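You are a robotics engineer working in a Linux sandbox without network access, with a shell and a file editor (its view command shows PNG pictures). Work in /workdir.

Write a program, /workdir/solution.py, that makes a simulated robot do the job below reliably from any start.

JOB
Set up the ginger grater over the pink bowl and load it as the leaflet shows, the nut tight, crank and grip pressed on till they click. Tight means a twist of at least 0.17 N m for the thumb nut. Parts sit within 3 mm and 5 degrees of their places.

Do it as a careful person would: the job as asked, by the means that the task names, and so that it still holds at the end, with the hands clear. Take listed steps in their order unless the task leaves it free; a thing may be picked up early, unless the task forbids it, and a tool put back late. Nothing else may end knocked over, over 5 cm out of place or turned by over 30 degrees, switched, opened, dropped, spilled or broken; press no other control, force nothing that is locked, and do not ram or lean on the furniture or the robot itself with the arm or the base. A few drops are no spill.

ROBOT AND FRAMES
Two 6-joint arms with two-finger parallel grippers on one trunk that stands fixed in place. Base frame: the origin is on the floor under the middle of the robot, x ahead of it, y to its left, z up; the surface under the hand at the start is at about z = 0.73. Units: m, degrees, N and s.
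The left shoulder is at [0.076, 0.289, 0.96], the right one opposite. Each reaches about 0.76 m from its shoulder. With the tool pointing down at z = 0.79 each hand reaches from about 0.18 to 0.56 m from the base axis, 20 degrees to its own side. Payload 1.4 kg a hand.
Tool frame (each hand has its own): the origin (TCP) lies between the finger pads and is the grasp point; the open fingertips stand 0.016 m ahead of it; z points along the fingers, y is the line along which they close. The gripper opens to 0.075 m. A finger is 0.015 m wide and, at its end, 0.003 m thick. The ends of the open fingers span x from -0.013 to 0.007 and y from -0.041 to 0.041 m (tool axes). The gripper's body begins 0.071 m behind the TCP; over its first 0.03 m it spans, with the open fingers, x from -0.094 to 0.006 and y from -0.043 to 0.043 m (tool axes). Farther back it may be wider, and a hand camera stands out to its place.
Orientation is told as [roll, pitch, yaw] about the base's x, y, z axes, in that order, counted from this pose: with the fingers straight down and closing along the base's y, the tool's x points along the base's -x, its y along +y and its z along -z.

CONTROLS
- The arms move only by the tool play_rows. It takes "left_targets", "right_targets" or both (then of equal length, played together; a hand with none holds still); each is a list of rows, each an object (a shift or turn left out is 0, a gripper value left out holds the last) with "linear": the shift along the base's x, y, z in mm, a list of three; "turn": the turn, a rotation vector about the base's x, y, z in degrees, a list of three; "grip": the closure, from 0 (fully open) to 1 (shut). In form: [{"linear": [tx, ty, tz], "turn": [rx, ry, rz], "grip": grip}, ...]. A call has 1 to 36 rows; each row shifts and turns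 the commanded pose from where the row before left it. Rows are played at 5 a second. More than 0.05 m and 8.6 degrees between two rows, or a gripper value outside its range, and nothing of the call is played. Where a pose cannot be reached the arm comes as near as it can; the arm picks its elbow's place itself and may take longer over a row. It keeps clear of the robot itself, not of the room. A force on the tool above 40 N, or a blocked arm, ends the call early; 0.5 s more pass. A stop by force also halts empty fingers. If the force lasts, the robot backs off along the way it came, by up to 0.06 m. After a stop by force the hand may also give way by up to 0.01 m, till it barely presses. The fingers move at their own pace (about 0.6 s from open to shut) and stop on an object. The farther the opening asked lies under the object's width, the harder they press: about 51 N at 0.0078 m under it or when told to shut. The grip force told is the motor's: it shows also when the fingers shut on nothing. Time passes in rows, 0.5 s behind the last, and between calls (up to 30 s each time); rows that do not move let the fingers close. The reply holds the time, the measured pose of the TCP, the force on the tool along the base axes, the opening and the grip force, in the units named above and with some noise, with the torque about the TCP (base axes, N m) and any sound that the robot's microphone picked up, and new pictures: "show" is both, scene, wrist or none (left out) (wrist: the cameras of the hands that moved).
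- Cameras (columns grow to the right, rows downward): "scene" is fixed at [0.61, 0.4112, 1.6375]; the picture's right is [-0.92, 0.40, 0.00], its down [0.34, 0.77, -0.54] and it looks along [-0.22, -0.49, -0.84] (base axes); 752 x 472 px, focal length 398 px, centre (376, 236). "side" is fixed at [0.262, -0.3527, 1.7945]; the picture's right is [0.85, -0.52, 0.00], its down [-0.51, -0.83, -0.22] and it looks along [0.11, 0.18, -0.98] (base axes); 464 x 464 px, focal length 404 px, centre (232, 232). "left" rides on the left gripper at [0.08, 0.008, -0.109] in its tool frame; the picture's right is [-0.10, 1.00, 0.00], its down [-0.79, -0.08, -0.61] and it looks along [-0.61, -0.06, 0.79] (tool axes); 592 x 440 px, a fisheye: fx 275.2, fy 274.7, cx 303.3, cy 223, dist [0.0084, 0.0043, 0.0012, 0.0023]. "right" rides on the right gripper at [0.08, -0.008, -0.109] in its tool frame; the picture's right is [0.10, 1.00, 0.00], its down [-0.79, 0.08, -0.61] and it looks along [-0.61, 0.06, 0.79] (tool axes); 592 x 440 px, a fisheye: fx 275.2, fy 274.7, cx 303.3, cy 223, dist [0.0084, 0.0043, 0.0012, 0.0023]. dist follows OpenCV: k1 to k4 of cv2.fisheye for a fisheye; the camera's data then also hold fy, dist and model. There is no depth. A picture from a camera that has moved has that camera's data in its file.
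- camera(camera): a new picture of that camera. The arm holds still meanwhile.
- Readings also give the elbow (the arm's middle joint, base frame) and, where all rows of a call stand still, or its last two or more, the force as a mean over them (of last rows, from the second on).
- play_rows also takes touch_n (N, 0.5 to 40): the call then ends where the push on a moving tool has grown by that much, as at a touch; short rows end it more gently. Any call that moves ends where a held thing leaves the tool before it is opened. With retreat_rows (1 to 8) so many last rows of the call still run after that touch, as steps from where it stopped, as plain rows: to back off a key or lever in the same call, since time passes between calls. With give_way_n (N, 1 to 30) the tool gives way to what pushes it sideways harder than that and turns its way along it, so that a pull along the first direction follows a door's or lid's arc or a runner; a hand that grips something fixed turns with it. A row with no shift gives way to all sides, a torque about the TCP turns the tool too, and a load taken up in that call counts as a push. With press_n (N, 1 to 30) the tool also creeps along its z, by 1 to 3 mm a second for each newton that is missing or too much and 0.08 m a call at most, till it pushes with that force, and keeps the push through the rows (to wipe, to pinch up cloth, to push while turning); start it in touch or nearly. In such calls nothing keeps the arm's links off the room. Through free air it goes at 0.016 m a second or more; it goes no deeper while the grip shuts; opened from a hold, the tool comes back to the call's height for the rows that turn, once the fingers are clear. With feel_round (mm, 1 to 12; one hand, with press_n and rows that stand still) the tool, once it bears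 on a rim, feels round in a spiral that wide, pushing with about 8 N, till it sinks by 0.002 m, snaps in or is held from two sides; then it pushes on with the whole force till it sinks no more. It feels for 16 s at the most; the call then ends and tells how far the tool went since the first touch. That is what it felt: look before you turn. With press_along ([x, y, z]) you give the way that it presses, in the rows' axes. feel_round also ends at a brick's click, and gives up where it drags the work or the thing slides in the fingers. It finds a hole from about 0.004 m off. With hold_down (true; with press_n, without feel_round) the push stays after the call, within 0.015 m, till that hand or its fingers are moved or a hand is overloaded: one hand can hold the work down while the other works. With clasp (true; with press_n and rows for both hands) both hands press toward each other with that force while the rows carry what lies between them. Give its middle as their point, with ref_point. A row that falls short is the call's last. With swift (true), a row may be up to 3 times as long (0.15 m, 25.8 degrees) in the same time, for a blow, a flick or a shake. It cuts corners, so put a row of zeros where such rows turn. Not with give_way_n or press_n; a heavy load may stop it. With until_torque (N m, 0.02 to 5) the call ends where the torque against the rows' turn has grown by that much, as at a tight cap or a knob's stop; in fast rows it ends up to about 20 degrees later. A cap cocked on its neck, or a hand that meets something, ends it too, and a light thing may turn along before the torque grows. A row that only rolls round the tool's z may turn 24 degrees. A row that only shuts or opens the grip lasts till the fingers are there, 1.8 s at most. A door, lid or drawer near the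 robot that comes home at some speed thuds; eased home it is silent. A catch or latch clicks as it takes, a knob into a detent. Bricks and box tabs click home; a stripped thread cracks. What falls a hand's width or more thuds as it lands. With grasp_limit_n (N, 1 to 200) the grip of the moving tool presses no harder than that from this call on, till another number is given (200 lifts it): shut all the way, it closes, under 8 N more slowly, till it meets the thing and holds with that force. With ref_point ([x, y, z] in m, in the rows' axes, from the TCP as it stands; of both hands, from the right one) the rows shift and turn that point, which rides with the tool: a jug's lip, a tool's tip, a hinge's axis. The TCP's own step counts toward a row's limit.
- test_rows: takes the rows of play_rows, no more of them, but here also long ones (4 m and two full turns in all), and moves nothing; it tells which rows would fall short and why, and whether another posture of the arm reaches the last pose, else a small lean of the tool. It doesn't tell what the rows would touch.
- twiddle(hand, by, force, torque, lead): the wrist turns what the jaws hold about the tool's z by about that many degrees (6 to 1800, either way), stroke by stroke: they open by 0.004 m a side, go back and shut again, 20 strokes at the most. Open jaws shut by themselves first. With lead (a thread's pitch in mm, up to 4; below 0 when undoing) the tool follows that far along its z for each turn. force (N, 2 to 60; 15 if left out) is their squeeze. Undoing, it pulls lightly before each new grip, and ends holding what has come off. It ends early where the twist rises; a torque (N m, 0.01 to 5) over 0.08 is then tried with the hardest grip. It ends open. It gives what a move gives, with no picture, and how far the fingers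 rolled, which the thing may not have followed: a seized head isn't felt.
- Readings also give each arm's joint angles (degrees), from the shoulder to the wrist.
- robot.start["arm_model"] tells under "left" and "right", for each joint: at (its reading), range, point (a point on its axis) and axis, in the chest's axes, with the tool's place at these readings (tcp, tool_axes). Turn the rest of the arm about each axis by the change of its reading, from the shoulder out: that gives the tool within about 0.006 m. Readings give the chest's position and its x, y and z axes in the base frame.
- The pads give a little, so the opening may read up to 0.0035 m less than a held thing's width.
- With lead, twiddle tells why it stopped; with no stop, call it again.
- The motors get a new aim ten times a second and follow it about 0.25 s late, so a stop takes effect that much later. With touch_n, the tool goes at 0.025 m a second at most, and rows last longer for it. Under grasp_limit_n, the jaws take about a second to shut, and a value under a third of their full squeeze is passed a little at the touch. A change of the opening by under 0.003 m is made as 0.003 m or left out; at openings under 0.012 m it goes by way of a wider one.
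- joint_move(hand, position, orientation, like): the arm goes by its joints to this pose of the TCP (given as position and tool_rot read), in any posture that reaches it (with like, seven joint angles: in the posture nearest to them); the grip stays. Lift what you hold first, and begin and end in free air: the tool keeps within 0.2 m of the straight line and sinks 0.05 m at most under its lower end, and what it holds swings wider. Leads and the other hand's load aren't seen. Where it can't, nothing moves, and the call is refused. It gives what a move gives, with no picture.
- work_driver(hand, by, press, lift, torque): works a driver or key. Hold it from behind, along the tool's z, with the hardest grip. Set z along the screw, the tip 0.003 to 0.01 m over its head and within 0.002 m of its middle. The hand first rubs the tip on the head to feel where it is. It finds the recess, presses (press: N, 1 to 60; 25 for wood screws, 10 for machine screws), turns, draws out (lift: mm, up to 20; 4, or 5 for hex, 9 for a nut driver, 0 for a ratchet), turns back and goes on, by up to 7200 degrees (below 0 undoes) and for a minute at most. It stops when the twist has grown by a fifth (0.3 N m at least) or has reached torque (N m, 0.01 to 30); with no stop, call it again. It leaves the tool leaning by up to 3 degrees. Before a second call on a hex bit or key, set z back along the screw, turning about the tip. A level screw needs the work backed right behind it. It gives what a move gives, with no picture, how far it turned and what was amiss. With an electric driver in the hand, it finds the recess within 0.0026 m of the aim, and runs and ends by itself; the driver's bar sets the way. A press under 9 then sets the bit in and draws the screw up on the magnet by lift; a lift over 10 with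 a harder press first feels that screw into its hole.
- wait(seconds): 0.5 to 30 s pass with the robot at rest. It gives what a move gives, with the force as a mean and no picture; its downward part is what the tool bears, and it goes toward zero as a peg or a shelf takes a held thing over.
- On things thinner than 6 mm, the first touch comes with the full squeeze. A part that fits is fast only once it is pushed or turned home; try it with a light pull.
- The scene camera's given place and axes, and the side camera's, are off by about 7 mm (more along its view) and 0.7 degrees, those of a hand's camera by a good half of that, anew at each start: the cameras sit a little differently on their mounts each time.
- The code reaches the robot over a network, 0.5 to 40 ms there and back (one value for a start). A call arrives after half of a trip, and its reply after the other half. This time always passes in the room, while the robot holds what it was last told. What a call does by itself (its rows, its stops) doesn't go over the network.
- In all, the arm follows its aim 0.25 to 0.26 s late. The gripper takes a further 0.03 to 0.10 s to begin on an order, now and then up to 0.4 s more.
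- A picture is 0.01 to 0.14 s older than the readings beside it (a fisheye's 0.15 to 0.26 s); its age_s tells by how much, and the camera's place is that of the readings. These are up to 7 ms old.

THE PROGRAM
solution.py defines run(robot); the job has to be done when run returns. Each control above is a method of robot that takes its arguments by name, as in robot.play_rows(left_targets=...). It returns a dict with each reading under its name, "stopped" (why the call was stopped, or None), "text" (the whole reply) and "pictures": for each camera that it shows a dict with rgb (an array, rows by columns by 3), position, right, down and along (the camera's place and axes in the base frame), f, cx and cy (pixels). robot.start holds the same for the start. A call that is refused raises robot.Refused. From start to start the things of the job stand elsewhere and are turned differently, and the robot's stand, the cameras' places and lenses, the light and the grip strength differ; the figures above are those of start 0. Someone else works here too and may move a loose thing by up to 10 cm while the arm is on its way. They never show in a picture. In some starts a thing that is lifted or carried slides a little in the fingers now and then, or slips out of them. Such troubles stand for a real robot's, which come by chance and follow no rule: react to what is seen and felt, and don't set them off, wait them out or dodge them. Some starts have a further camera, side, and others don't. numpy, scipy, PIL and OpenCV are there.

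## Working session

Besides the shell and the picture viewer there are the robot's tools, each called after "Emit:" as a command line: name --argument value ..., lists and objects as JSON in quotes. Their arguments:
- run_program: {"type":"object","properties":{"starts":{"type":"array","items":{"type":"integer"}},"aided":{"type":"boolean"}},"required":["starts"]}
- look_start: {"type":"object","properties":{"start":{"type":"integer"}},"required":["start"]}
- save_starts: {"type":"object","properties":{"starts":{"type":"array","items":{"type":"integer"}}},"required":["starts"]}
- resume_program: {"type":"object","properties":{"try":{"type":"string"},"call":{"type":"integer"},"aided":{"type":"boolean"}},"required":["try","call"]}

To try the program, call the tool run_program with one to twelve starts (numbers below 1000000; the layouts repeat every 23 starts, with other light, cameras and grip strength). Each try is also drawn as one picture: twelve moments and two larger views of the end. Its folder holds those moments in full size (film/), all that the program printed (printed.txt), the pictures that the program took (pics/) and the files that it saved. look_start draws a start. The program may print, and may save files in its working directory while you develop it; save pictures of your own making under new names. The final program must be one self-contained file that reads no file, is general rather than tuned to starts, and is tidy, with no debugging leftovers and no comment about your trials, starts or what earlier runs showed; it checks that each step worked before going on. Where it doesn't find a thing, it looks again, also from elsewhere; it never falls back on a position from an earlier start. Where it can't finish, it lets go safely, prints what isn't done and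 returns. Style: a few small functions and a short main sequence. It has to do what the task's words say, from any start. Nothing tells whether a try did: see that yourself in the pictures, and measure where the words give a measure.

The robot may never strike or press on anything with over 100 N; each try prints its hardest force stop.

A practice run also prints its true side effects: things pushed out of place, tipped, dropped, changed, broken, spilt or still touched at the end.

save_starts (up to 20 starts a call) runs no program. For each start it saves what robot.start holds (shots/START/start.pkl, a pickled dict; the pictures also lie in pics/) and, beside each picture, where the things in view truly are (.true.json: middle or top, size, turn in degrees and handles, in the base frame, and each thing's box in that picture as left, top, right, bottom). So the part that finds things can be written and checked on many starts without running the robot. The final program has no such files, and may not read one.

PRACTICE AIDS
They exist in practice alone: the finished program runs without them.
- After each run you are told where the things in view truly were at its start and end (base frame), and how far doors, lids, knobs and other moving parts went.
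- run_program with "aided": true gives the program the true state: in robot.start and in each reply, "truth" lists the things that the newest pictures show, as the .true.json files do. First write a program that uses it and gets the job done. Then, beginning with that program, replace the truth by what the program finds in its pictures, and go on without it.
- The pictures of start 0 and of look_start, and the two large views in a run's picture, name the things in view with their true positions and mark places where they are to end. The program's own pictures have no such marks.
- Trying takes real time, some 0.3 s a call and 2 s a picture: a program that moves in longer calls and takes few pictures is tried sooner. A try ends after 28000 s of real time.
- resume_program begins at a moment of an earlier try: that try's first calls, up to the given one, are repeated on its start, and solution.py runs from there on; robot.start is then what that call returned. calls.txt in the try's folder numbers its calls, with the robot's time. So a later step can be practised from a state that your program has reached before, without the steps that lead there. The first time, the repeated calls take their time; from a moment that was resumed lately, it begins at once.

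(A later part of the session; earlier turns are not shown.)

```bash
cd /workdir/dev; cat >> /tmp/x.py <<'E'
for name in ('crank','drum'):
    ok=[o for o in O if o[2]<1.5 and o[7]<0.55 and o[3]==name]
    print('>>',name,[len({o[1] for o in ok if o[0]==s and o[5]<60}) for s in S],'false',[(o[0],round(float(o[4]),2),*o[8][:2].round().tolist()) for o in ok if o[5]>60])
E
python3 /tmp/x.py | grep '>>' | sed 's/\.0\b//g'
cat > /tmp/e.py <<'E'
import sys; sys.path.insert(0,'/workdir/dev')
from sub import *
redef('70','patches','''
LEVELS = [(RED, (0.5, 2), 1), (PINK, (0.7,), 1), (TAN, (0.5, 1.2, 2.2), 1), (GLASS, (0.5, 1.1), 9), (DARK, (0.9, 1.3), 9), (DARK, (0.4,), 1)]


def patches(view):
    """The tint and the convex outline of each coloured patch that stands mostly free of others, largest first."""
    found, coloured = [], cv2.dilate(view.tints[[RED, PINK]].max(0), np.ones((3, 3)))
    for tint, levels, bridge in LEVELS:
        for level in levels:
            mask = view.tints[tint] > level + (tint == DARK) * coloured
            mask = cv2.morphologyEx(mask.astype(np.uint8), cv2.MORPH_OPEN, np.ones((3, 3)))
            mask = cv2.morphologyEx(mask, cv2.MORPH_CLOSE, np.ones((bridge, bridge)))
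            for edge in cv2.findContours(mask, cv2.RETR_EXTERNAL, cv2.CHAIN_APPROX_NONE)[0]:
                outline = cv2.convexHull(edge)[:, 0].astype(np.float32)
                area, centre = cv2.contourArea(outline), centre_of(outline)
                if area < 40 or any(t == tint and abs(a / area - 1) < 0.2 and norm(c - centre) < 4 for a, c, t, _ in found):
                    continue
                if tint == DARK and (sample(view.tints[DARK], edge + 5 * unit(edge - centre)) > 0.5).mean() > 0.55:
                    continue
                if tint in (RED, PINK) or (sample(coloured, edge + 3 * unit(edge - centre)) > 0.5).mean() < 0.25:
                    found.append((area, centre, tint, outline))
    return [patch[2:] for patch in sorted(found, key=lambda patch: -patch[0])]
''')
sub('70','for offset in (0, 12, -12):','for offset, farther in ((0, 0), (12, 110), (-12, 0)):')
sub('70','shift(reach, 0, rise)','shift(reach + farther, 0, rise)')
E
python3 /tmp/e.py; python3 build.py m; cd ..; for d in runs/05[57]*; do grep -m1 " base .*/.* bowl " $d/log.txt | awk '{printf "%s:",$1; for(i=2;i<NF;i+=2){split($(i+1),a,"/"); if(a[1]<1.6) printf " %s %s",$i,a[1]}; printf " | "}'; done
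```

```text
>> crank [3, 4, 2, 3, 3, 5, 5, 3, 1, 5, 6, 5, 1, 4, 6, 6, 3, 3, 5, 1, 2, 4, 3, 1] false [(101, 0.41, 855, -430), (104, 0.39, 679, 650), (104, 0.42, 735, -580), (105, 0.4, 773, -576), (105, 0.46, 786, -567), (105, 0.5, 787, -567), (106, 0.37, 688, -452), (106, 0.43, 697, -454), (107, 0.37, 802, 235), (108, 0.43, 406, 224), (108, 0.35, 832, -550), (113, 0.56, 796, -550), (114, 0.41, 418, 335), (115, 0.47, 786, -602), (116, 0.4, 386, 325), (117, 0.41, 722, -578), (117, 0.36, 722, -582), (119, 0.41, 735, -508), (121, 0.54, 308, -159)]
>> drum [5, 4, 4, 3, 6, 5, 1, 3, 5, 4, 5, 3, 5, 4, 6, 5, 3, 3, 5, 3, 4, 4, 6, 6] false [(101, 0.36, 828, -441), (103, 0.36, 331, 259), (103, 0.45, 718, -551), (106, 0.35, 718, -513), (107, 0.35, 682, 176), (112, 0.56, 346, 301), (112, 0.56, 346, 301), (112, 0.44, 346, 301), (112, 0.39, 710, -509), (112, 0.37, 712, -509), (113, 0.36, 774, -551), (115, 0.35, 771, -514), (115, 0.44, 355, 231), (117, 0.4, 661, -597), (120, 0.46, 315, 313)]
21: grip 1.3 | 27: ging 1.3 | 23: hous 1.4 nut 1.3 | 25: seco 1.3 | 23: colu 1.5 hopp 1.2 | 32: seco 1.3 | 31: drum 1.3 | 19: push 1.4 grip 1.2 | 26: cran 1.5 nut 1.2 | 19: cran 1.2 nut 1.2 | 21: seco 1.1 | 17: drum 1.5 colu 1.1 grip 1.2 | 131: cran 1.4 | 23: seco 1.2 | 23: | 21: | 15: grip 1.0 | 29: push 1.1 | 21: nut 1.0 | 25: hous 1.4 hopp 1.0 | 19: drum 1.5 cran 1.4 | 25: seco 1.4 | 21: | 27: ging 1.3 | 
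```

Emit:
run_program --starts '[123,125,126,127,128,129,130,131,132,133,134,135]'

```text
start 123: the program ran to its end; ended at 2879 s after 2079 calls; force stops 0; side effects: none; picture: runs/058_start123/film.png
truly, at the start (base frame, m): grater base middle [0.587, -0.201, 0.745], turned 44.0 degrees; catch bowl middle [0.609, 0.03, 0.76], turned 10.0 degrees; grater column middle [0.339, -0.213, 0.765], turned 9.0 degrees; drum housing middle [0.402, -0.359, 0.778], turned 102.0 degrees; grating drum middle [0.48, 0.032, 0.764], turned 94.0 degrees; feed hopper middle [0.7, -0.464, 0.758], turned -158.0 degrees; ginger chunk middle [0.439, 0.221, 0.748], turned -153.0 degrees; ginger chunk middle [0.377, 0.117, 0.748], turned 81.0 degrees; pusher middle [0.403, -0.55, 0.764], turned -24.0 degrees; thumb nut middle [0.421, -0.181, 0.739], turned 103.0 degrees; grater crank middle [0.509, -0.415, 0.74], turned 88.0 degrees; crank grip middle [0.418, -0.476, 0.742], turned -151.0 degrees; drum cradle middle [0.48, 0.042, 0.742], turned -86.0 degrees
truly, at the end (base frame, m): grater base middle [0.394, -0.12, 0.745], turned -120.0 degrees; catch bowl middle [0.414, -0.09, 0.775], turned 25.0 degrees; grater column middle [0.354, -0.166, 0.779], turned -120.0 degrees; drum housing middle [0.366, -0.166, 0.844], turned -118.0 degrees; grating drum middle [0.368, -0.164, 0.847], turned 152.0 degrees; feed hopper middle [0.367, -0.164, 0.907], turned -118.0 degrees; ginger chunk middle [0.375, -0.15, 0.89], turned -144.0 degrees; ginger chunk middle [0.363, -0.173, 0.89], turned 52.0 degrees; pusher middle [0.366, -0.164, 0.942], turned 62.0 degrees; thumb nut middle [0.319, -0.146, 0.76], turned -25.0 degrees; grater crank middle [0.338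, -0.215, 0.821], turned 155.0 degrees; crank grip middle [0.328, -0.228, 0.792], turned -28.0 degrees
setting the base in reach: the base lies the other way round
setting the base in reach: a move was stopped: stopped in row 4 (right hand): the held thing left the tool; the commanded pose is now the measured one
thumb nut: the nut does not get tight
thumb nut: the robot was in its own way
pusher: the pusher slipped out of the fingers
The grater is set up and loaded.

start 125: the program ran to its end; ended at 1548 s after 1121 calls; force stops 0; side effects: none; picture: runs/058_start125/film.png
truly, at the start (base frame, m): grater base middle [0.395, -0.021, 0.745], turned -157.0 degrees; catch bowl middle [0.499, 0.242, 0.76], turned -25.0 degrees; grater column middle [0.303, -0.242, 0.765], turned -80.0 degrees; drum housing middle [0.618, -0.141, 0.778], turned 103.0 degrees; grating drum middle [0.287, 0.225, 0.764], turned 85.0 degrees; feed hopper middle [0.483, -0.268, 0.758], turned -103.0 degrees; ginger chunk middle [0.441, 0.409, 0.748], turned 66.0 degrees; ginger chunk middle [0.487, 0.125, 0.748], turned -175.0 degrees; pusher middle [0.632, -0.25, 0.764], turned -51.0 degrees; thumb nut middle [0.287, -0.461, 0.739], turned -97.0 degrees; grater crank middle [0.608, -0.412, 0.74], turned -92.0 degrees; crank grip middle [0.584, -0.04, 0.742], turned 80.0 degrees; drum cradle middle [0.288, 0.235, 0.742], turned -95.0 degrees
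truly, at the end (base frame, m): grater base middle [0.41, -0.01, 0.745], turned -112.0 degrees; catch bowl middle [0.426, 0.025, 0.775], turned -64.0 degrees; grater column middle [0.377, -0.061, 0.779], turned -112.0 degrees; drum housing middle [0.39, -0.06, 0.844], turned -111.0 degrees; grating drum middle [0.391, -0.057, 0.847], turned 159.0 degrees; feed hopper middle [0.391, -0.059, 0.907], turned -111.0 degrees; ginger chunk middle [0.387, -0.069, 0.89], turned 3.0 degrees; ginger chunk middle [0.395, -0.043, 0.89], turned 2.0 degrees; pusher middle [0.391, -0.059, 0.943], turned -111.0 degrees; thumb nut middle [0.34, -0.046, 0.76], turned -21.0 degrees; grater crank middle [0.368, -0.112, 0.821], turned 162.0 degrees; crank grip middle [0.36, -0.126, 0.792], turned -21.0 degrees; drum cradle middle [0.288, 0.234, 0.742], turned -95.0 degrees
The grater is set up and loaded.

start 126: the program ran to its end; ended at 1582 s after 1166 calls; force stops 0; side effects: none; picture: runs/058_start126/film.png
truly, at the start (base frame, m): grater base middle [0.423, -0.041, 0.745], turned -26.0 degrees; catch bowl middle [0.536, 0.238, 0.76], turned -69.0 degrees; grater column middle [0.484, -0.211, 0.765], turned -105.0 degrees; drum housing middle [0.601, -0.407, 0.778], turned 24.0 degrees; grating drum middle [0.31, 0.15, 0.764], turned 78.0 degrees; feed hopper middle [0.445, -0.294, 0.758], turned -32.0 degrees; ginger chunk middle [0.46, 0.465, 0.748], turned -116.0 degrees; ginger chunk middle [0.307, 0.287, 0.748], turned 88.0 degrees; pusher middle [0.419, -0.533, 0.764], turned 24.0 degrees; thumb nut middle [0.366, -0.181, 0.739], turned -17.0 degrees; grater crank middle [0.419, -0.39, 0.74], turned -155.0 degrees; crank grip middle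 [0.37, -0.254, 0.742], turned -84.0 degrees; drum cradle middle [0.312, 0.159, 0.742], turned -102.0 degrees; leaflet middle [0.689, -0.129, 0.863], turned -86.0 degrees
truly, at the end (base frame, m): grater base middle [0.401, 0.029, 0.745], turned -109.0 degrees; catch bowl middle [0.414, 0.065, 0.774], turned -101.0 degrees; grater column middle [0.37, -0.024, 0.779], turned -109.0 degrees; drum housing middle [0.382, -0.023, 0.844], turned -108.0 degrees; grating drum middle [0.383, -0.02, 0.847], turned 162.0 degrees; feed hopper middle [0.382, -0.021, 0.907], turned 72.0 degrees; ginger chunk middle [0.376, -0.036, 0.89], turned -179.0 degrees; ginger chunk middle [0.385, -0.008, 0.89], turned 0.0 degrees; pusher middle [0.381, -0.02, 0.943], turned 72.0 degrees; thumb nut middle [0.332, -0.011, 0.76], turned 92.0 degrees; grater crank middle [0.363, -0.076, 0.821], turned 165.0 degrees; crank grip middle [0.357, -0.091, 0.792], turned -18.0 degrees; drum cradle middle [0.312, 0.159, 0.742], turned -102.0 degrees
crank: the right hand met something
The grater is set up and loaded.

start 127: the program ran to its end; ended at 1562 s after 1154 calls; force stops 0; side effects: none; picture: runs/058_start127/film.png
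truly, at the start (base frame, m): grater base middle [0.314, -0.065, 0.745], turned -139.0 degrees; catch bowl middle [0.517, 0.066, 0.76], turned 4.0 degrees; grater column middle [0.247, -0.318, 0.765], turned 35.0 degrees; drum housing middle [0.511, -0.307, 0.778], turned 79.0 degrees; grating drum middle [0.393, 0.21, 0.764], turned 94.0 degrees; feed hopper middle [0.631, -0.495, 0.758], turned 117.0 degrees; ginger chunk middle [0.271, 0.215, 0.748], turned 103.0 degrees; ginger chunk middle [0.557, 0.303, 0.748], turned -171.0 degrees; pusher middle [0.409, -0.431, 0.764], turned -115.0 degrees; thumb nut middle [0.325, -0.378, 0.739], turned 123.0 degrees; grater crank middle [0.507, -0.408, 0.74], turned -6.0 degrees; crank grip middle [0.403, -0.567, 0.742], turned -13.0 degrees; drum cradle middle [0.392, 0.22, 0.742], turned -86.0 degrees
truly, at the end (base frame, m): grater base middle [0.361, -0.07, 0.745], turned -115.0 degrees; catch bowl middle [0.378, -0.035, 0.774], turned -9.0 degrees; grater column middle [0.325, -0.119, 0.779], turned -116.0 degrees; drum housing middle [0.337, -0.118, 0.844], turned -114.0 degrees; grating drum middle [0.338, -0.115, 0.847], turned 156.0 degrees; feed hopper middle [0.338, -0.117, 0.907], turned -114.0 degrees; ginger chunk middle [0.344, -0.101, 0.89], turned 83.0 degrees; ginger chunk middle [0.333, -0.128, 0.89], turned 2.0 degrees; pusher middle [0.338, -0.116, 0.943], turned -114.0 degrees; thumb nut middle [0.288, -0.102, 0.76], turned 163.0 degrees; grater crank middle [0.312, -0.169, 0.821], turned 158.0 degrees; crank grip middle [0.303, -0.182, 0.792], turned -24.0 degrees; drum cradle middle [0.392, 0.219, 0.742], turned -86.0 degrees
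bowl: the bowl is not where it was
thumb nut: the robot was in its own way
housing: the housing slid in the fingers
The grater is set up and loaded.

start 128: the program ran to its end; ended at 1599 s after 1186 calls; force stops 0; side effects: none; picture: runs/058_start128/film.png
truly, at the start (base frame, m): grater base middle [0.372, -0.073, 0.745], turned -8.0 degrees; catch bowl middle [0.537, 0.326, 0.76], turned -97.0 degrees; grater column middle [0.62, -0.236, 0.765], turned 117.0 degrees; drum housing middle [0.605, -0.354, 0.778], turned 29.0 degrees; grating drum middle [0.402, 0.154, 0.764], turned 84.0 degrees; feed hopper middle [0.56, -0.039, 0.758], turned 68.0 degrees; ginger chunk middle [0.228, 0.286, 0.748], turned 10.0 degrees; ginger chunk middle [0.318, 0.269, 0.748], turned 168.0 degrees; pusher middle [0.389, -0.486, 0.764], turned -87.0 degrees; thumb nut middle [0.457, -0.429, 0.739], turned 77.0 degrees; grater crank middle [0.377, -0.292, 0.74], turned -133.0 degrees; crank grip middle [0.231, -0.269, 0.742], turned -157.0 degrees; drum cradle middle [0.403, 0.163, 0.742], turned -96.0 degrees
truly, at the end (base frame, m): grater base middle [0.36, -0.049, 0.745], turned -113.0 degrees; catch bowl middle [0.375, -0.014, 0.774], turned -138.0 degrees; grater column middle [0.326, -0.1, 0.779], turned -113.0 degrees; drum housing middle [0.338, -0.099, 0.844], turned -115.0 degrees; grating drum middle [0.34, -0.096, 0.847], turned 155.0 degrees; feed hopper middle [0.339, -0.098, 0.907], turned 65.0 degrees; ginger chunk middle [0.343, -0.089, 0.89], turned 74.0 degrees; ginger chunk middle [0.332, -0.111, 0.89], turned -158.0 degrees; pusher middle [0.338, -0.097, 0.943], turned 66.0 degrees; thumb nut middle [0.288,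 -0.084, 0.76], turned 109.0 degrees; grater crank middle [0.313, -0.15, 0.821], turned 157.0 degrees; crank grip middle [0.304, -0.163, 0.792], turned -25.0 degrees; drum cradle middle [0.402, 0.163, 0.742], turned -96.0 degrees
The grater is set up and loaded.

start 129: the program ran to its end; ended at 1400 s after 1071 calls; force stops 0; side effects: none; picture: runs/058_start129/film.png
truly, at the start (base frame, m): grater base middle [0.378, 0.079, 0.745], turned -89.0 degrees; catch bowl middle [0.455, 0.298, 0.76], turned 96.0 degrees; grater column middle [0.229, 0.131, 0.765], turned 26.0 degrees; drum housing middle [0.314, -0.349, 0.778], turned -145.0 degrees; grating drum middle [0.242, 0.312, 0.764], turned 93.0 degrees; feed hopper middle [0.412, -0.251, 0.758], turned 25.0 degrees; ginger chunk middle [0.385, 0.429, 0.748], turned 81.0 degrees; ginger chunk middle [0.425, 0.521, 0.748], turned -131.0 degrees; pusher middle [0.416, -0.51, 0.764], turned -77.0 degrees; thumb nut middle [0.311, -0.095, 0.739], turned -9.0 degrees; grater crank middle [0.502, -0.07, 0.74], turned 125.0 degrees; crank grip middle [0.209, -0.234, 0.742], turned 64.0 degrees; drum cradle middle [0.242, 0.321, 0.742], turned -87.0 degrees; leaflet middle [0.693, 0.051, 0.863], turned -89.0 degrees
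truly, at the end (base frame, m): grater base middle [0.354, 0.103, 0.745], turned -108.0 degrees; catch bowl middle [0.366, 0.14, 0.774], turned 68.0 degrees; grater column middle [0.325, 0.048, 0.779], turned -107.0 degrees; drum housing middle [0.337, 0.05, 0.844], turned -107.0 degrees; grating drum middle [0.338, 0.053, 0.847], turned 163.0 degrees; feed hopper middle [0.338, 0.052, 0.907], turned 73.0 degrees; ginger chunk middle [0.333, 0.04, 0.89], turned 95.0 degrees; ginger chunk middle [0.341, 0.066, 0.89], turned -161.0 degrees; pusher middle [0.337, 0.053, 0.943], turned 73.0 degrees; thumb nut middle [0.286, 0.061, 0.76], turned 53.0 degrees; grater crank middle [0.319, -0.004, 0.821], turned 165.0 degrees; crank grip middle [0.313, -0.018, 0.792], turned -17.0 degrees; drum cradle middle [0.242, 0.321, 0.742], turned -87.0 degrees
The grater is set up and loaded.

start 130: the program ran to its end; ended at 1669 s after 1201 calls; force stops 0; side effects: none; picture: runs/058_start130/film.png
truly, at the start (base frame, m): grater base middle [0.438, 0.086, 0.745], turned -152.0 degrees; catch bowl middle [0.591, -0.075, 0.76], turned -80.0 degrees; grater column middle [0.358, -0.083, 0.765], turned -136.0 degrees; drum housing middle [0.517, -0.224, 0.778], turned 133.0 degrees; grating drum middle [0.74, 0.228, 0.764], turned 36.0 degrees; feed hopper middle [0.428, -0.364, 0.758], turned 60.0 degrees; ginger chunk middle [0.629, 0.142, 0.748], turned -41.0 degrees; ginger chunk middle [0.603, 0.307, 0.748], turned -175.0 degrees; pusher middle [0.304, -0.36, 0.764], turned 130.0 degrees; thumb nut middle [0.408, -0.204, 0.739], turned 86.0 degrees; grater crank middle [0.26, -0.179, 0.74], turned 17.0 degrees; crank grip middle [0.183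, -0.261, 0.742], turned -23.0 degrees
truly, at the end (base frame, m): grater base middle [0.422, 0.012, 0.745], turned -111.0 degrees; catch bowl middle [0.437, 0.05, 0.774], turned -53.0 degrees; grater column middle [0.39, -0.04, 0.779], turned -110.0 degrees; drum housing middle [0.403, -0.039, 0.844], turned -109.0 degrees; grating drum middle [0.404, -0.036, 0.847], turned 160.0 degrees; feed hopper middle [0.403, -0.037, 0.907], turned 70.0 degrees; ginger chunk middle [0.406, -0.024, 0.89], turned -154.0 degrees; ginger chunk middle [0.397, -0.05, 0.89], turned 136.0 degrees; pusher middle [0.402, -0.036, 0.943], turned -110.0 degrees; thumb nut middle [0.353, -0.025, 0.76], turned 110.0 degrees; grater crank middle [0.382, -0.091, 0.821], turned 163.0 degrees; crank grip middle [0.376, -0.106, 0.792], turned -19.0 degrees; tape measure middle [0.382, -0.594, 0.763], turned -123.0 degrees
The grater is set up and loaded.

start 131: the program ran to its end; ended at 1795 s after 1279 calls; force stops 0; side effects: none; picture: runs/058_start131/film.png
truly, at the start (base frame, m): grater base middle [0.484, -0.047, 0.745], turned 44.0 degrees; catch bowl middle [0.529, 0.176, 0.76], turned -6.0 degrees; grater column middle [0.365, -0.483, 0.765], turned -26.0 degrees; drum housing middle [0.634, -0.313, 0.778], turned 67.0 degrees; grating drum middle [0.4, 0.175, 0.764], turned 89.0 degrees; feed hopper middle [0.371, -0.24, 0.758], turned 3.0 degrees; ginger chunk middle [0.463, 0.394, 0.748], turned 107.0 degrees; ginger chunk middle [0.319, 0.124, 0.748], turned -106.0 degrees; pusher middle [0.463, -0.373, 0.764], turned -152.0 degrees; thumb nut middle [0.528, -0.38, 0.739], turned -138.0 degrees; grater crank middle [0.586, -0.595, 0.74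], turned -78.0 degrees; crank grip middle [0.558, -0.27, 0.742], turned -89.0 degrees; drum cradle middle [0.4, 0.185, 0.742], turned -92.0 degrees
truly, at the end (base frame, m): grater base middle [0.393, -0.019, 0.745], turned -106.0 degrees; catch bowl middle [0.403, 0.018, 0.774], turned -21.0 degrees; grater column middle [0.366, -0.073, 0.779], turned -106.0 degrees; drum housing middle [0.378, -0.071, 0.844], turned -105.0 degrees; grating drum middle [0.379, -0.068, 0.847], turned 165.0 degrees; feed hopper middle [0.378, -0.069, 0.907], turned 75.0 degrees; ginger chunk middle [0.38, -0.06, 0.89], turned 31.0 degrees; ginger chunk middle [0.374, -0.084, 0.89], turned 163.0 degrees; pusher middle [0.376, -0.068, 0.943], turned -105.0 degrees; thumb nut middle [0.327, -0.062, 0.76], turned -36.0 degrees; grater crank middle [0.363, -0.126, 0.821], turned -21.0 degrees; crank grip middle [0.359, -0.141, 0.792], turned -15.0 degrees; drum cradle middle [0.4, 0.184, 0.742], turned -92.0 degrees
The grater is set up and loaded.

start 132: the program ran to its end; ended at 1643 s after 1217 calls; force stops 0; side effects: none; picture: runs/058_start132/film.png
truly, at the start (base frame, m): grater base middle [0.58, 0.056, 0.745], turned 33.0 degrees; catch bowl middle [0.553, 0.39, 0.76], turned 89.0 degrees; grater column middle [0.381, -0.352, 0.765], turned -62.0 degrees; drum housing middle [0.655, -0.124, 0.778], turned -84.0 degrees; grating drum middle [0.399, 0.313, 0.764], turned 71.0 degrees; feed hopper middle [0.531, -0.121, 0.758], turned 170.0 degrees; ginger chunk middle [0.472, 0.528, 0.748], turned -168.0 degrees; ginger chunk middle [0.428, 0.417, 0.748], turned -170.0 degrees; pusher middle [0.373, -0.239, 0.764], turned 116.0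 degrees; thumb nut middle [0.571, -0.43, 0.739], turned 42.0 degrees; grater crank middle [0.363, 0.056, 0.74], turned 157.0 degrees; crank grip middle [0.37, -0.081, 0.742], turned 97.0 degrees; drum cradle middle [0.402, 0.321, 0.742], turned -109.0 degrees
truly, at the end (base frame, m): grater base middle [0.392, 0.065, 0.745], turned -97.0 degrees; catch bowl middle [0.398, 0.103, 0.774], turned 62.0 degrees; grater column middle [0.373, 0.007, 0.779], turned -98.0 degrees; drum housing middle [0.384, 0.011, 0.844], turned -96.0 degrees; grating drum middle [0.385, 0.015, 0.847], turned 174.0 degrees; feed hopper middle [0.385, 0.013, 0.907], turned -96.0 degrees; ginger chunk middle [0.387, 0.028, 0.89], turned 127.0 degrees; ginger chunk middle [0.384, -0.002, 0.89], turned 107.0 degrees; pusher middle [0.385, 0.013, 0.942], turned -96.0 degrees; thumb nut middle [0.333, 0.012, 0.76], turned 158.0 degrees; grater crank middle [0.376, -0.045, 0.821], turned 177.0 degrees; crank grip middle [0.371, -0.06, 0.793], turned -6.0 degrees; drum cradle middle [0.402, 0.321, 0.742], turned -110.0 degrees
setting the base in reach: the base is not where it was
The grater is set up and loaded.

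start 133: the program ran to its end; ended at 1673 s after 1219 calls; force stops 0; side effects: none; picture: runs/058_start133/film.png
truly, at the start (base frame, m): grater base middle [0.567, 0.038, 0.745], turned 84.0 degrees; catch bowl middle [0.468, 0.241, 0.76], turned 104.0 degrees; grater column middle [0.467, -0.174, 0.765], turned 178.0 degrees; drum housing middle [0.562, -0.192, 0.778], turned -53.0 degrees; grating drum middle [0.3, 0.147, 0.764], turned 75.0 degrees; feed hopper middle [0.348, -0.215, 0.758], turned 173.0 degrees; ginger chunk middle [0.45, 0.476, 0.748], turned -124.0 degrees; ginger chunk middle [0.349, 0.506, 0.748], turned 148.0 degrees; pusher middle [0.621, -0.315, 0.764], turned -43.0 degrees; thumb nut middle [0.407, -0.043, 0.739], turned -77.0 degrees; grater crank middle [0.33, -0.065, 0.74], turned -132.0 degrees; crank grip middle [0.514, -0.404, 0.742], turned 61.0 degrees; drum cradle middle [0.303, 0.156, 0.742], turned -105.0 degrees
truly, at the end (base frame, m): grater base middle [0.398, 0.014, 0.745], turned -115.0 degrees; catch bowl middle [0.414, 0.05, 0.774], turned 80.0 degrees; grater column middle [0.362, -0.036, 0.779], turned -114.0 degrees; drum housing middle [0.374, -0.035, 0.844], turned -112.0 degrees; grating drum middle [0.376, -0.032, 0.847], turned 158.0 degrees; feed hopper middle [0.375, -0.034, 0.907], turned -112.0 degrees; ginger chunk middle [0.379, -0.021, 0.89], turned 139.0 degrees; ginger chunk middle [0.369, -0.044, 0.89], turned 36.0 degrees; pusher middle [0.375, -0.034, 0.942], turned 68.0 degrees; thumb nut middle [0.326, -0.019, 0.76], turned 95.0 degrees; grater crank middle [0.351, -0.087, 0.821], turned 160.0 degrees; crank grip middle [0.343, -0.1, 0.793], turned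 -22.0 degrees; drum cradle middle [0.302, 0.156, 0.742], turned -105.0 degrees
setting the base in reach: the fingers did not close on the bowl
The grater is set up and loaded.

start 134: the program ran to its end; ended at 1592 s after 1182 calls; force stops 0; side effects: none; picture: runs/058_start134/film.png
truly, at the start (base frame, m): grater base middle [0.422, -0.044, 0.745], turned 4.0 degrees; catch bowl middle [0.578, 0.127, 0.76], turned 168.0 degrees; grater column middle [0.312, -0.368, 0.765], turned 74.0 degrees; drum housing middle [0.621, -0.024, 0.778], turned 141.0 degrees; grating drum middle [0.312, 0.133, 0.764], turned 74.0 degrees; feed hopper middle [0.548, -0.26, 0.758], turned 52.0 degrees; ginger chunk middle [0.678, 0.285, 0.748], turned -171.0 degrees; ginger chunk middle [0.613, 0.381, 0.748], turned 154.0 degrees; pusher middle [0.659, -0.377, 0.764], turned 49.0 degrees; thumb nut middle [0.418, -0.252, 0.739], turned -25.0 degrees; grater crank middle [0.347, -0.164, 0.74], turned 171.0 degrees; crank grip middle [0.462, -0.336, 0.742], turned -41.0 degrees; drum cradle middle [0.315, 0.142, 0.742], turned -106.0 degrees
truly, at the end (base frame, m): grater base middle [0.399, -0.012, 0.745], turned -112.0 degrees; catch bowl middle [0.414, 0.023, 0.774], turned 134.0 degrees; grater column middle [0.365, -0.064, 0.779], turned -112.0 degrees; drum housing middle [0.377, -0.063, 0.844], turned -112.0 degrees; grating drum middle [0.378, -0.06, 0.847], turned 158.0 degrees; feed hopper middle [0.377, -0.061, 0.907], turned 68.0 degrees; ginger chunk middle [0.382, -0.05, 0.89], turned 161.0 degrees; ginger chunk middle [0.373, -0.073, 0.89], turned 131.0 degrees; pusher middle [0.378, -0.061, 0.942], turned 68.0 degrees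; thumb nut middle [0.328, -0.048, 0.76], turned 42.0 degrees; grater crank middle [0.353, -0.114, 0.821], turned 160.0 degrees; crank grip middle [0.345, -0.128, 0.793], turned -22.0 degrees; drum cradle middle [0.315, 0.141, 0.742], turned -106.0 degrees
The grater is set up and loaded.

start 135: the program ran to its end; ended at 2414 s after 1619 calls; force stops 0; side effects: rotary ginger1 on the floor; picture: runs/058_start135/film.png
truly, at the start (base frame, m): grater base middle [0.478, -0.023, 0.745], turned -99.0 degrees; catch bowl middle [0.651, 0.141, 0.76], turned -89.0 degrees; grater column middle [0.395, -0.372, 0.765], turned 150.0 degrees; drum housing middle [0.502, -0.23, 0.778], turned -22.0 degrees; grating drum middle [0.367, 0.224, 0.764], turned 108.0 degrees; feed hopper middle [0.593, -0.354, 0.758], turned 13.0 degrees; ginger chunk middle [0.544, 0.408, 0.748], turned 89.0 degrees; ginger chunk middle [0.554, 0.207, 0.748], turned -13.0 degrees; pusher middle [0.5, -0.328, 0.764], turned -70.0 degrees; thumb nut middle [0.545, -0.483, 0.739], turned 17.0 degrees; grater crank middle [0.644, 0.018, 0.74], turned -111.0 degrees; crank grip middle [0.674, -0.348, 0.742], turned -26.0 degrees; drum cradle middle [0.364, 0.233, 0.742], turned -72.0 degrees
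truly, at the end (base frame, m): grater base middle [0.422, -0.045, 0.745], turned -113.0 degrees; catch bowl middle [0.438, -0.01, 0.774], turned -117.0 degrees; grater column middle [0.388, -0.096, 0.779], turned -113.0 degrees; drum housing middle [0.4, -0.095, 0.844], turned -113.0 degrees; grating drum middle [0.401, -0.092, 0.847], turned 157.0 degrees; feed hopper middle [0.455, -0.279, 0.747], turned 18.0 degrees; ginger chunk middle [0.403, -0.09, 0.89], turned -17.0 degrees; ginger chunk middle [-0.857, -0.033, 0.018], turned 48.0 degrees; pusher middle [0.403, -0.091, 0.942], turned 68.0 degrees; thumb nut middle [0.351, -0.08, 0.76], turned -179.0 degrees; grater crank middle [0.376, -0.146, 0.821], turned 160.0 degrees; crank grip middle [0.367, -0.159, 0.793], turned -23.0 degrees; drum cradle middle [0.364, 0.233, 0.742], turned -72.0 degrees
second ginger: the second_ginger is not seen standing in the hopper
second ginger: the second_ginger is not seen standing in the hopper
second ginger: the second_ginger is not seen standing in the hopper
second ginger: the second_ginger is not seen standing in the hopper
second ginger: the second_ginger is not seen standing in the hopper
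second ginger: the second_ginger is not seen standing in the hopper
second ginger: the second_ginger is not seen standing in the hopper
The grater is set up and loaded.
```

```bash
cd /workdir; n=$(grep "STEP first ginger" runs/058_start135/log.txt | awk '{print $1}'); echo $n; C=100 X='set_jaws\|> scan\|> find\|grp \|> take_h\|> frame' ./L 058_start135 $((n+20)) $((n+190)) | tail -n +3 | head -120
```

```text
1274
1295 see l ginger 0.97 57 d [-0.1 0. 0.2 -0.1 -0.1 0.] sd 0.70
1303 slid 4.49 of 16 F 7.11
1303 > let_go left _
1306 > inspect ginger
1306 > travel left [-26.2 34.9 101.2 31.1 -19.6 65.5]
1308 see l ginger 0.86 51 d [0.7 3.8 1.9 -0.9 -0.5 0.1] sd 10.11
1308 see l ginger 0.85 51 d [-0.1 0.4 0.6 -0.4 -0.2 0.] sd 0.94
1308 > travel left [20. -10. 110. 65. 0. 0.]
1309 > pick right ginger [2. -2. 44.9 -154.3 63.9 34.2] 22.80
1310 > travel right [52.8 46.1 77.5 33.4 9.5 -12.3]
1313 see r ginger 0.81 41 d [-1.8 -7.5 1.2 -0.7 0.2 0.2] sd 6.85
1315 see r ginger 0.86 50 d [0.7 -1.1 -0.4 0.2 -0. 0.] sd 1.48
1317 see r ginger 0.86 55 d [0.9 -0.3 -0.4 0.1 -0.2 0.1] sd 1.13
1325 see r ginger 0.78 48 d [0.7 0. 1.8 0.5 -0.8 0.] sd 2.05
1325 > travel right [31.7 17. 79.8 69.1 -15.7 52.]
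1327 > enter right _ 55
1328 see r hopper 0.77 102 d [-0.1 0.7 -0. -0.1 -0.2 0.3] sd 1.97
1328 see r ginger 0.82 51 d [0.3 -0.3 0.2 0.1 0.5 -0.] sd 0.76
1328 > travel left [-27.6 54.1 46.9 55.7 -32.5 -35.2]
1330 see l hopper 0.74 130 d [1.8 0.2 -1.2 0. -0.2 0.3] sd 1.96
1330 see l ginger 0.83 52 d [0.7 -0.5 0.2 0.2 0.2 -0.1] sd 1.18
1331 see l hopper 0.75 134 d [0.3 0.3 -0.3 0.1 -0.1 0.3] sd 0.61
1334 see l hopper 0.73 123 d [0.1 0.1 -0.2 0.1 -0.1 0.1] sd 0.47
1334 see l ginger 0.82 50 d [-0. 0. -0.1 0.1 0.1 -0.] sd 0.96
1335 see r hopper 0.60 86 d [-0.1 -0.1 0.2 -0.3 -0. 0.] sd 0.78
1335 see r ginger 0.86 54 d [0.1 -0.1 0.1 0. 0.2 0.] sd 0.44
1338 see l hopper 0.74 122 d [0.1 0.1 -0.2 0. -0.1 0.1] sd 0.39
1338 see l ginger 0.84 51 d [0.2 0. -0.1 0.1 0.1 0.] sd 0.62
1339 see r hopper 0.68 97 d [-0.1 -0.1 0.1 -0.3 0. -0.1] sd 0.63
1339 see r ginger 0.89 56 d [0.1 -0.1 0.1 0. 0.1 0.] sd 0.37
1341 miss [-1. -1. 63.8 0.1 0.1 0.2]
1343 slid 11.01 of 8.81 F -0.94
1343 miss [-0.7 0.6 52.8 0.1 -0. -0.1]
1345 miss [0.2 0.3 49.7 0.1 -0.2 0.]
1346 miss [-1.2 1.5 48.7 0.2 0.1 -0.2]
1347 miss [-0.3 1.4 42.8 -0.1 -0. -0.1]
1348 miss [1.5 -0.3 38.9 -0.1 -0.3 0.]
1349 miss [-0.4 -0.7 37.8 -0. 0.1 0.]
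1350 miss [-0.1 0.9 34. -0. 0.1 -0.2]
1351 miss [0.1 -0.6 29.9 -0. 0.1 -0.1]
1352 miss [-1.2 0.2 26.1 -0.1 0.3 -0.1]
1353 miss [-0.9 1. 21.9 0.1 -0.1 0.1]
1354 miss [-0.5 -0.4 18.1 0. -0. 0.3]
1355 miss [-0.5 -0.1 15.5 -0.1 0.2 -0.3]
1359 > let_go right hopper 4.50
1362 > travel right [-20. -10. 110. 65. 0. 0.]
1363 > travel left [-34.5 60.5 29.6 60.3 -24.7 -75.5]
1365 see l ginger 0.71 27 d [0.3 0.4 1. 0.1 -0.1 0.] sd 2.22
1365 SNAP 11 cpu 325.53 t 1881.60
1365 STEP second ginger
1365 > fetch second_ginger _
1365 > inspect second_ginger
1365 > travel left [8.5 73.2 39.5 63.3 -14.3 -109.1]
1367 see l second_ginger 0.95 51 d [1.1 3.7 -1.2 0.9 -0.1 0.2] sd 3.69
1367 > pick left second_ginger [-0.7 0. 45.2 0. 165. -0.] 22.80
1368 > travel left [-11.2 50.8 65.9 48.2 3.8 -13.9]
1370 see l second_ginger 0.92 45 d [-3.2 -0.8 -1.2 -0.1 0.5 0.] sd 4.73
1372 see l second_ginger 0.89 50 d [-0.3 0.5 0.1 -0.2 0.1 0.] sd 1.23
1374 see l second_ginger 0.82 52 d [-0.5 1.3 0.1 -0.3 0.1 -0.1] sd 1.14
1382 see l second_ginger 0.83 51 d [0. -0.4 0.9 0. -0.2 0.] sd 2.05
1382 > set_down left [456.3 147.9 730. 0. 0. 120.3]
1382 > travel left [-21.5 36.8 93.7 34.6 2.3 -9.8]
1384 see l second_ginger 0.83 51 d [-0.2 -0. 0.3 -0. -0.1 0.] sd 0.75
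1391 slid 4.89 of 16 F 5.58
1391 > let_go left _
1394 > inspect second_ginger
1394 > travel left [-20.3 47.5 73.1 38.9 -8.5 -34.6]
1396 see l second_ginger 0.91 47 d [-1.2 0.2 0.1 0.6 0.1 0.1] sd 9.67
1396 > travel left [20. -10. 110. 65. 0. 0.]
1397 > pick right second_ginger [0. 3.8 44.6 110.4 110.4 -29.6] 22.80
1398 > travel right [49.4 58.7 55.8 38.5 -6.2 18.]
1401 see r second_ginger 0.91 46 d [2.6 2. 2.2 -0.1 -0.2 0.1] sd 7.23
1403 see r second_ginger 0.87 51 d [-1.3 -1. 0.2 -0.3 0.1 0.2] sd 1.79
1405 see r second_ginger 0.85 57 d [-1. 0.4 -1.1 0.2 -0. 0.1] sd 1.51
1411 see r second_ginger 0.88 56 d [0.4 -0.2 0.8 -0.6 0.1 0.] sd 2.17
1411 > travel right [26.1 16.9 81. 60. 22.9 -37.2]
1413 > enter right _ 55
1414 see r hopper 0.91 149 d [0.1 -0. -0.3 -0.1 -0.1 -0.3] sd 1.69
1414 see r second_ginger 0.86 54 d [0. 0.1 0.1 -0.2 -0. -0.] sd 0.74
1414 > travel left [-72.9 34.1 97.1 25.8 39.4 56.3]
1417 see l hopper 0.57 72 d [0.5 -1. 0.5 -0.5 0.2 -0.3] sd 1.71
1417 see l second_ginger 0.78 51 d [1.3 -1.2 -0.5 -0. 0.3 0.3] sd 1.33
1418 see l hopper 0.53 68 d [0.3 0. 0.5 0.2 0.1 -0.3] sd 0.77
1421 see l hopper 0.64 79 d [0.3 -0. 0.3 0.2 0. -0.1] sd 0.71
1421 see l second_ginger 0.78 51 d [0.3 -0.5 0.3 -0.3 0. 0.] sd 1.01
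1422 see r hopper 0.89 135 d [-0.4 -0.3 0. 0. -0. -0.] sd 0.74
1422 see r second_ginger 0.90 56 d [0. 0.1 0.1 0. 0. 0.] sd 0.44
1425 see l hopper 0.61 77 d [0.3 0.1 0.1 0.2 0. -0.1] sd 0.55
1425 see l second_ginger 0.80 51 d [-0.2 0.3 0.4 -0.2 -0. -0.] sd 0.68
1426 see r hopper 0.78 124 d [-0.5 -0.8 0.1 0.2 -0. 0.1] sd 0.51
1426 see r second_ginger 0.87 55 d [-0. 0.1 0.1 -0. -0. 0.] sd 0.37
1428 miss [-0.2 -0.1 62.5 -0.2 -0.2 -0.1]
1430 slid 7.48 of 7.45 F 3.55
1430 miss [0.3 -0.2 55. -0.2 -0.1 -0.1]
1432 miss [0.1 -0.2 51.9 -0.1 0.1 -0.1]
1433 miss [1.4 1.3 47.5 0. -0. -0.]
1434 miss [0. -0.5 47.3 -0.2 0.2 -0.1]
1435 miss [-0.8 -0.1 43.9 -0.3 0.3 0.3]
1436 miss [-1.2 0.5 39.3 0. -0. 0.3]
1437 miss [0.3 -0.7 36.2 0. -0. 0.1]
1438 miss [0.5 -0.2 34.5 0. -0.1 0.1]
1439 miss [0. 0.4 31.2 0.1 -0.1 0.]
1440 miss [0. -0.2 28.6 -0.1 -0. -0.]
1441 miss [-0.6 -0.4 28. -0.2 0.1 -0.1]
1442 miss [-3.2 -4. 26.6 -1.1 0.7 -0.1]
1445 LAG [-0.1 -0.5 -4.1]
1446 LAG [-0.1 -0.7 -4.1]
1446 > let_go right hopper 4.50
1449 > travel right [-20. -10. 110. 65. 0. 0.]
1450 > travel left [-65.1 39.3 71.6 32.2 18.4 80.5]
1453 see l second_ginger 0.21 7 d [0.4 0. -0.2 -0.2 -0.1 -0.] sd 2.90
1453 > travel left [20. -10. 110. 65. 0. 0.]
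1455 > travel right [12.1 29.3 80.2 46.5 22.9 61.6]
1457 see r second_ginger 0.13 4 d [0.3 -0.9 -0.1 0.3 0. 0.] sd 3.21
1457 > travel right [-20. -10. 110. 65. 0. 0.]
1458 > travel left [-34.7 40.7 62.5 43.9 -7.5 -91.2]
1460 see l second_ginger 0.21 5 d [-1.1 0.4 0.2 -0.1 -0.6 0.] sd 3.10
1460 > travel left [20. -10. 110. 65. 0. 0.]
1461 > travel right [13.4 37.4 67.7 55.3 27.3 53.9]
1463 see r second_ginger 0.12 4 d [0.4 -0.8 0. 0.1 -0.2 0.] sd 3.26
```

```bash
cd /workdir; awk '$1>=1426 && $1<=1465' runs/058_start135/log.txt | grep "!!\|hopper \|set_jaws" | cut -c1-110; cd dev; python3 t_mv.py 058_start135 1440 1450 | sed 's/  */ /g'; N=330 PAD=70 python3 show.py 058_start135 1365:ginger 1425:second 1426:second 1453:second
```

```text
1426  grp r hopper 0.72 311 d [-1.7 -1. -0.5 0.1 0. 0.2] sd 0.53
1426  see r hopper 0.78 124 d [-0.5 -0.8 0.1 0.2 -0. 0.1] sd 0.51
1446 > let_go right hopper 4.50
1447  > set_jaws right 27.40
1453 grp l hopper 0.57 184 d [ 1.9 -0.4 -0.8 -0.1 -0.2 0.1] sd 2.74
1457 grp r hopper 0.62 181 d [-8.1 -1.3 0.3 0.3 1.1 0.4] sd 5.30
1460 grp l hopper 0.65 206 d [ 4.5 -1.3 2.8 0.9 -1.3 -0. ] sd 6.37
1463 grp r hopper 0.60 242 d [-1.9 0. 0.5 0.2 -0.3 -0.1] sd 5.45
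1440 r [ 26. 17. 93. 48. 23. -37.] d [ 0.3 0.3 -0.6 0.4 -0.2 0. ] tcp [405. -85. 951.] [-0.2 2. 0.5] 1988.4
1441 r [ 26. 17. 94. 47. 23. -37.] d [ 0.3 0.2 -0.9 0.7 -0.1 0.1] tcp [406. -85. 950.] [0.3 2. 2.9] 1989.1
1442 r [ 26. 17. 95. 46. 23. -37.] d [ 0.2 -0.1 -1. -0.2 0. 0.1] tcp [409. -83. 949.] [3.9 3.8 6.2] 1989.8
1443 r [ 26. 18. 95. 47. 23. -37.] d [ 0.5 -0.7 -0.6 -1.2 0.4 0.2] tcp [406. -81. 948.] [4.4 7.1 9. ] 1990.6
1444 r [ 26. 18. 95. 48. 22. -37.] d [ 0.3 -1.1 -0.5 -1.7 0.7 0.1] tcp [407. -84. 948.] [ 6.2 7.7 11.8] 1991.3
1445 r [ 26. 19. 94. 48. 22. -37.] d [ 0.2 -1.3 -0.7 -1.8 0.9 0. ] tcp [407. -84. 948.] [ 7.9 8.4 14.5] 1992.0
1446 r [ 26. 19. 95. 48. 22. -37.] d [ 0.5 -1.5 -1. -2. 0.9 0.2] tcp [406. -82. 948.] [ 8.7 10.9 17.1] 1992.7
1447 r [ 27. 17. 94. 47. 23. -37.] d [ 0.1 0.1 -0.2 0.1 0.1 0. ] tcp [406. -81. 948.] [-0.5 1.1 0.3] 1993.7
1449 r [ 24. 13. 90. 55. 24. -39.] d [ 0.3 1. -0.2 0.3 -0.6 0.3] tcp [ 397. -102. 984.] [-0.7 0.6 -6.4] 1996.5
1450 r [-20. -10. 110. 65. 0. 0.] d [ 0.4 0.3 0.1 -0.1 0.1 0.1] tcp [ 292. -382. 991.] [ 0.8 1.9 -1.6] 2000.2
```

View /workdir/v/a.png

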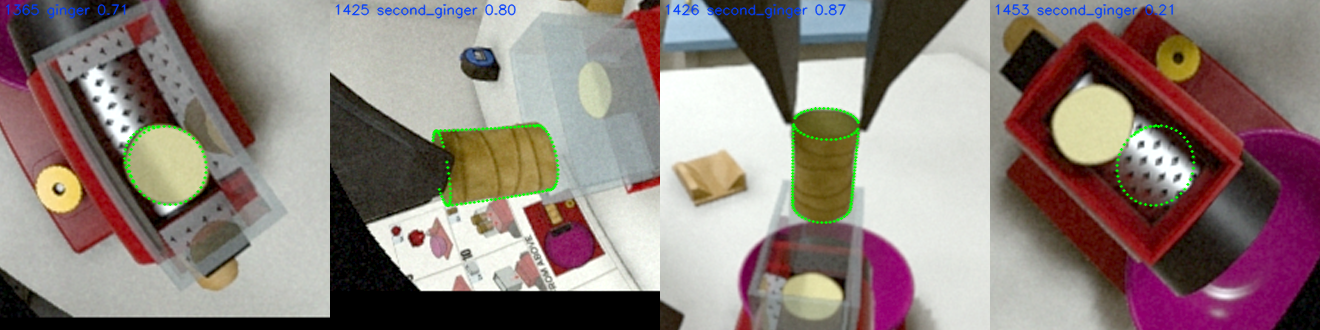

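```bash
cd /workdir; awk '$1>=1465' runs/058_start135/log.txt | grep "!!\|see . hopper\|STEP\|slid\|SETB" | cut -c1-80 | uniq | tail -22; awk '$1>=1450' runs/058_start135/log.txt | grep "see . second" | awk '{printf "%s:%s%s/%s ",$1,$3,$5,$6}'; echo; for d in runs/05[578]*; do awk '/> let_go .* hopper 4.50/{f=1} f&&/see . .*ginger/{printf "%s/%s ",$5,$6} /SNAP/{if(f)printf "| "; f=0}' $d/log.txt; done; echo;  for d in runs/05[578]*; do awk '/> let_go .* hopper 4.50/{f=1} f&&/grp . hopper/{printf "%s ",$5} /SNAP/{f=0}' $d/log.txt; done
```

```text
1475  !! play_rows None heard: thud, thud, thud
1564 STEP pusher
1587   see r hopper 0.60 48 d [-4.8 -1.9 2.3 0. 0.5 -0.1] sd 1.99
1589    see l hopper 0.23 38 d [ 2.6 1.3 4.5 0.1 -0.5 -0. ] sd 2.69
1590   see l hopper 0.22 33 d [-0.9 -0.4 -1.3 -0.1 -0. 0.1] sd 1.13
1591   see r hopper 0.47 32 d [-0.2 -0.7 0.1 0.1 -0.1 -0.2] sd 0.99
1594   see l hopper 0.20 27 d [-0.1 -0. -0.4 -0. -0.1 0. ] sd 1.03
1595   see r hopper 0.43 36 d [ 0.2 -0.1 0.1 -0. -0. -0. ] sd 0.88
1598   see l hopper 0.21 26 d [-0.3 0.3 0. 0. 0. -0. ] sd 0.87
1599   see r hopper 0.37 31 d [ 0.2 -0.2 -0.2 0.1 0. -0.1] sd 0.80
1604   slid 11.31 of 10.22 F 1.15
1612  slid 20.10 of 23.02 F 3.34
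1616   see l hopper 0.25 29 d [ 1.4 -0.2 0.2 -0.1 0.1 -0.2] sd 0.97
1617   see r hopper 0.49 47 d [ 0.7 0.5 -1. 0. -0.2 -0.1] sd 1.78
1453:l0.21/7 1457:r0.13/4 1460:l0.21/5 1463:r0.12/4 1467:l0.19/6 1471:r0.13/4 1474:l0.24/6 1477:r0.21/3 1480:l0.20/5 1483:r0.11/3 1487:l0.22/7 1491:r0.12/3 1495:l0.09/3 1500:r0.23/5 1504:l0.20/5 1507:r0.15/5 1511:l0.12/3 1516:r0.36/4 1520:l0.11/2 1523:r0.21/6 1527:l0.16/5 1531:r0.18/4 1535:l0.20/6 1540:r0.32/8 1544:l0.20/5 1547:r0.19/6 1551:l0.18/6 1556:r0.20/3 1561:l0.17/7 1564:r0.59/22 
0.65/28 | 0.66/24 | 0.70/25 | 0.66/24 | 0.79/27 | 0.67/28 | 0.74/25 | 0.80/33 | 0.72/30 | 0.78/28 | 0.70/26 | 0.68/28 | 0.64/23 | 0.70/25 | 0.73/30 | 0.82/29 | 0.77/29 | 0.68/24 | 0.63/24 | 0.62/22 | 0.73/27 | 0.82/27 | 0.70/30 | 0.67/23 | 0.66/28 | 0.58/21 | 0.65/23 | 0.82/31 | 0.65/24 | 0.73/26 | 0.63/23 | 0.68/26 | 0.65/24 | 0.74/26 | 0.78/28 | 0.76/25 | 0.71/31 | 0.77/28 | 0.77/32 | 0.63/22 | 0.66/26 | 0.68/24 | 0.61/26 | 0.78/28 | 0.64/25 | 0.64/25 | 0.80/33 | 0.71/23 | 0.65/22 | 0.67/24 | 0.61/25 | 0.70/29 | 0.79/33 | 0.70/27 | 0.65/22 | 0.63/26 | 0.78/28 | 0.70/32 | 0.81/34 | 0.79/27 | 0.74/27 | 0.60/21 | 0.71/27 | 0.21/7 0.13/4 0.21/5 0.12/4 0.19/6 0.13/4 0.24/6 0.21/3 0.20/5 0.11/3 0.22/7 0.12/3 0.09/3 0.23/5 0.20/5 0.15/5 0.12/3 0.36/4 0.11/2 0.21/6 0.16/5 0.18/4 0.20/6 0.32/8 0.20/5 0.19/6 0.18/6 0.20/3 0.17/7 0.59/22 | 
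0.83 0.82 0.84 0.75 0.85 0.80 0.88 0.85 0.88 0.82 0.88 0.86 0.84 0.77 0.87 0.87 0.86 0.85 0.79 0.82 0.87 0.73 0.80 0.81 0.67 0.68 0.85 0.65 0.82 0.84 0.77 0.70 0.81 0.72 0.90 0.82 0.87 0.71 0.84 0.83 0.83 0.84 0.89 0.84 0.84 0.82 0.84 0.85 0.78 0.83 0.85 0.85 0.88 0.81 0.86 0.76 0.85 0.79 0.86 0.86 0.66 0.68 0.86 0.57 0.62 0.65 0.60 0.71 0.60 0.69 0.70 0.66 0.58 0.61 0.66 0.67 0.72 0.69 0.73 0.65 0.70 0.58 0.55 0.61 0.62 0.66 0.47 0.66 0.65 0.71 0.63 0.68 0.78 
```

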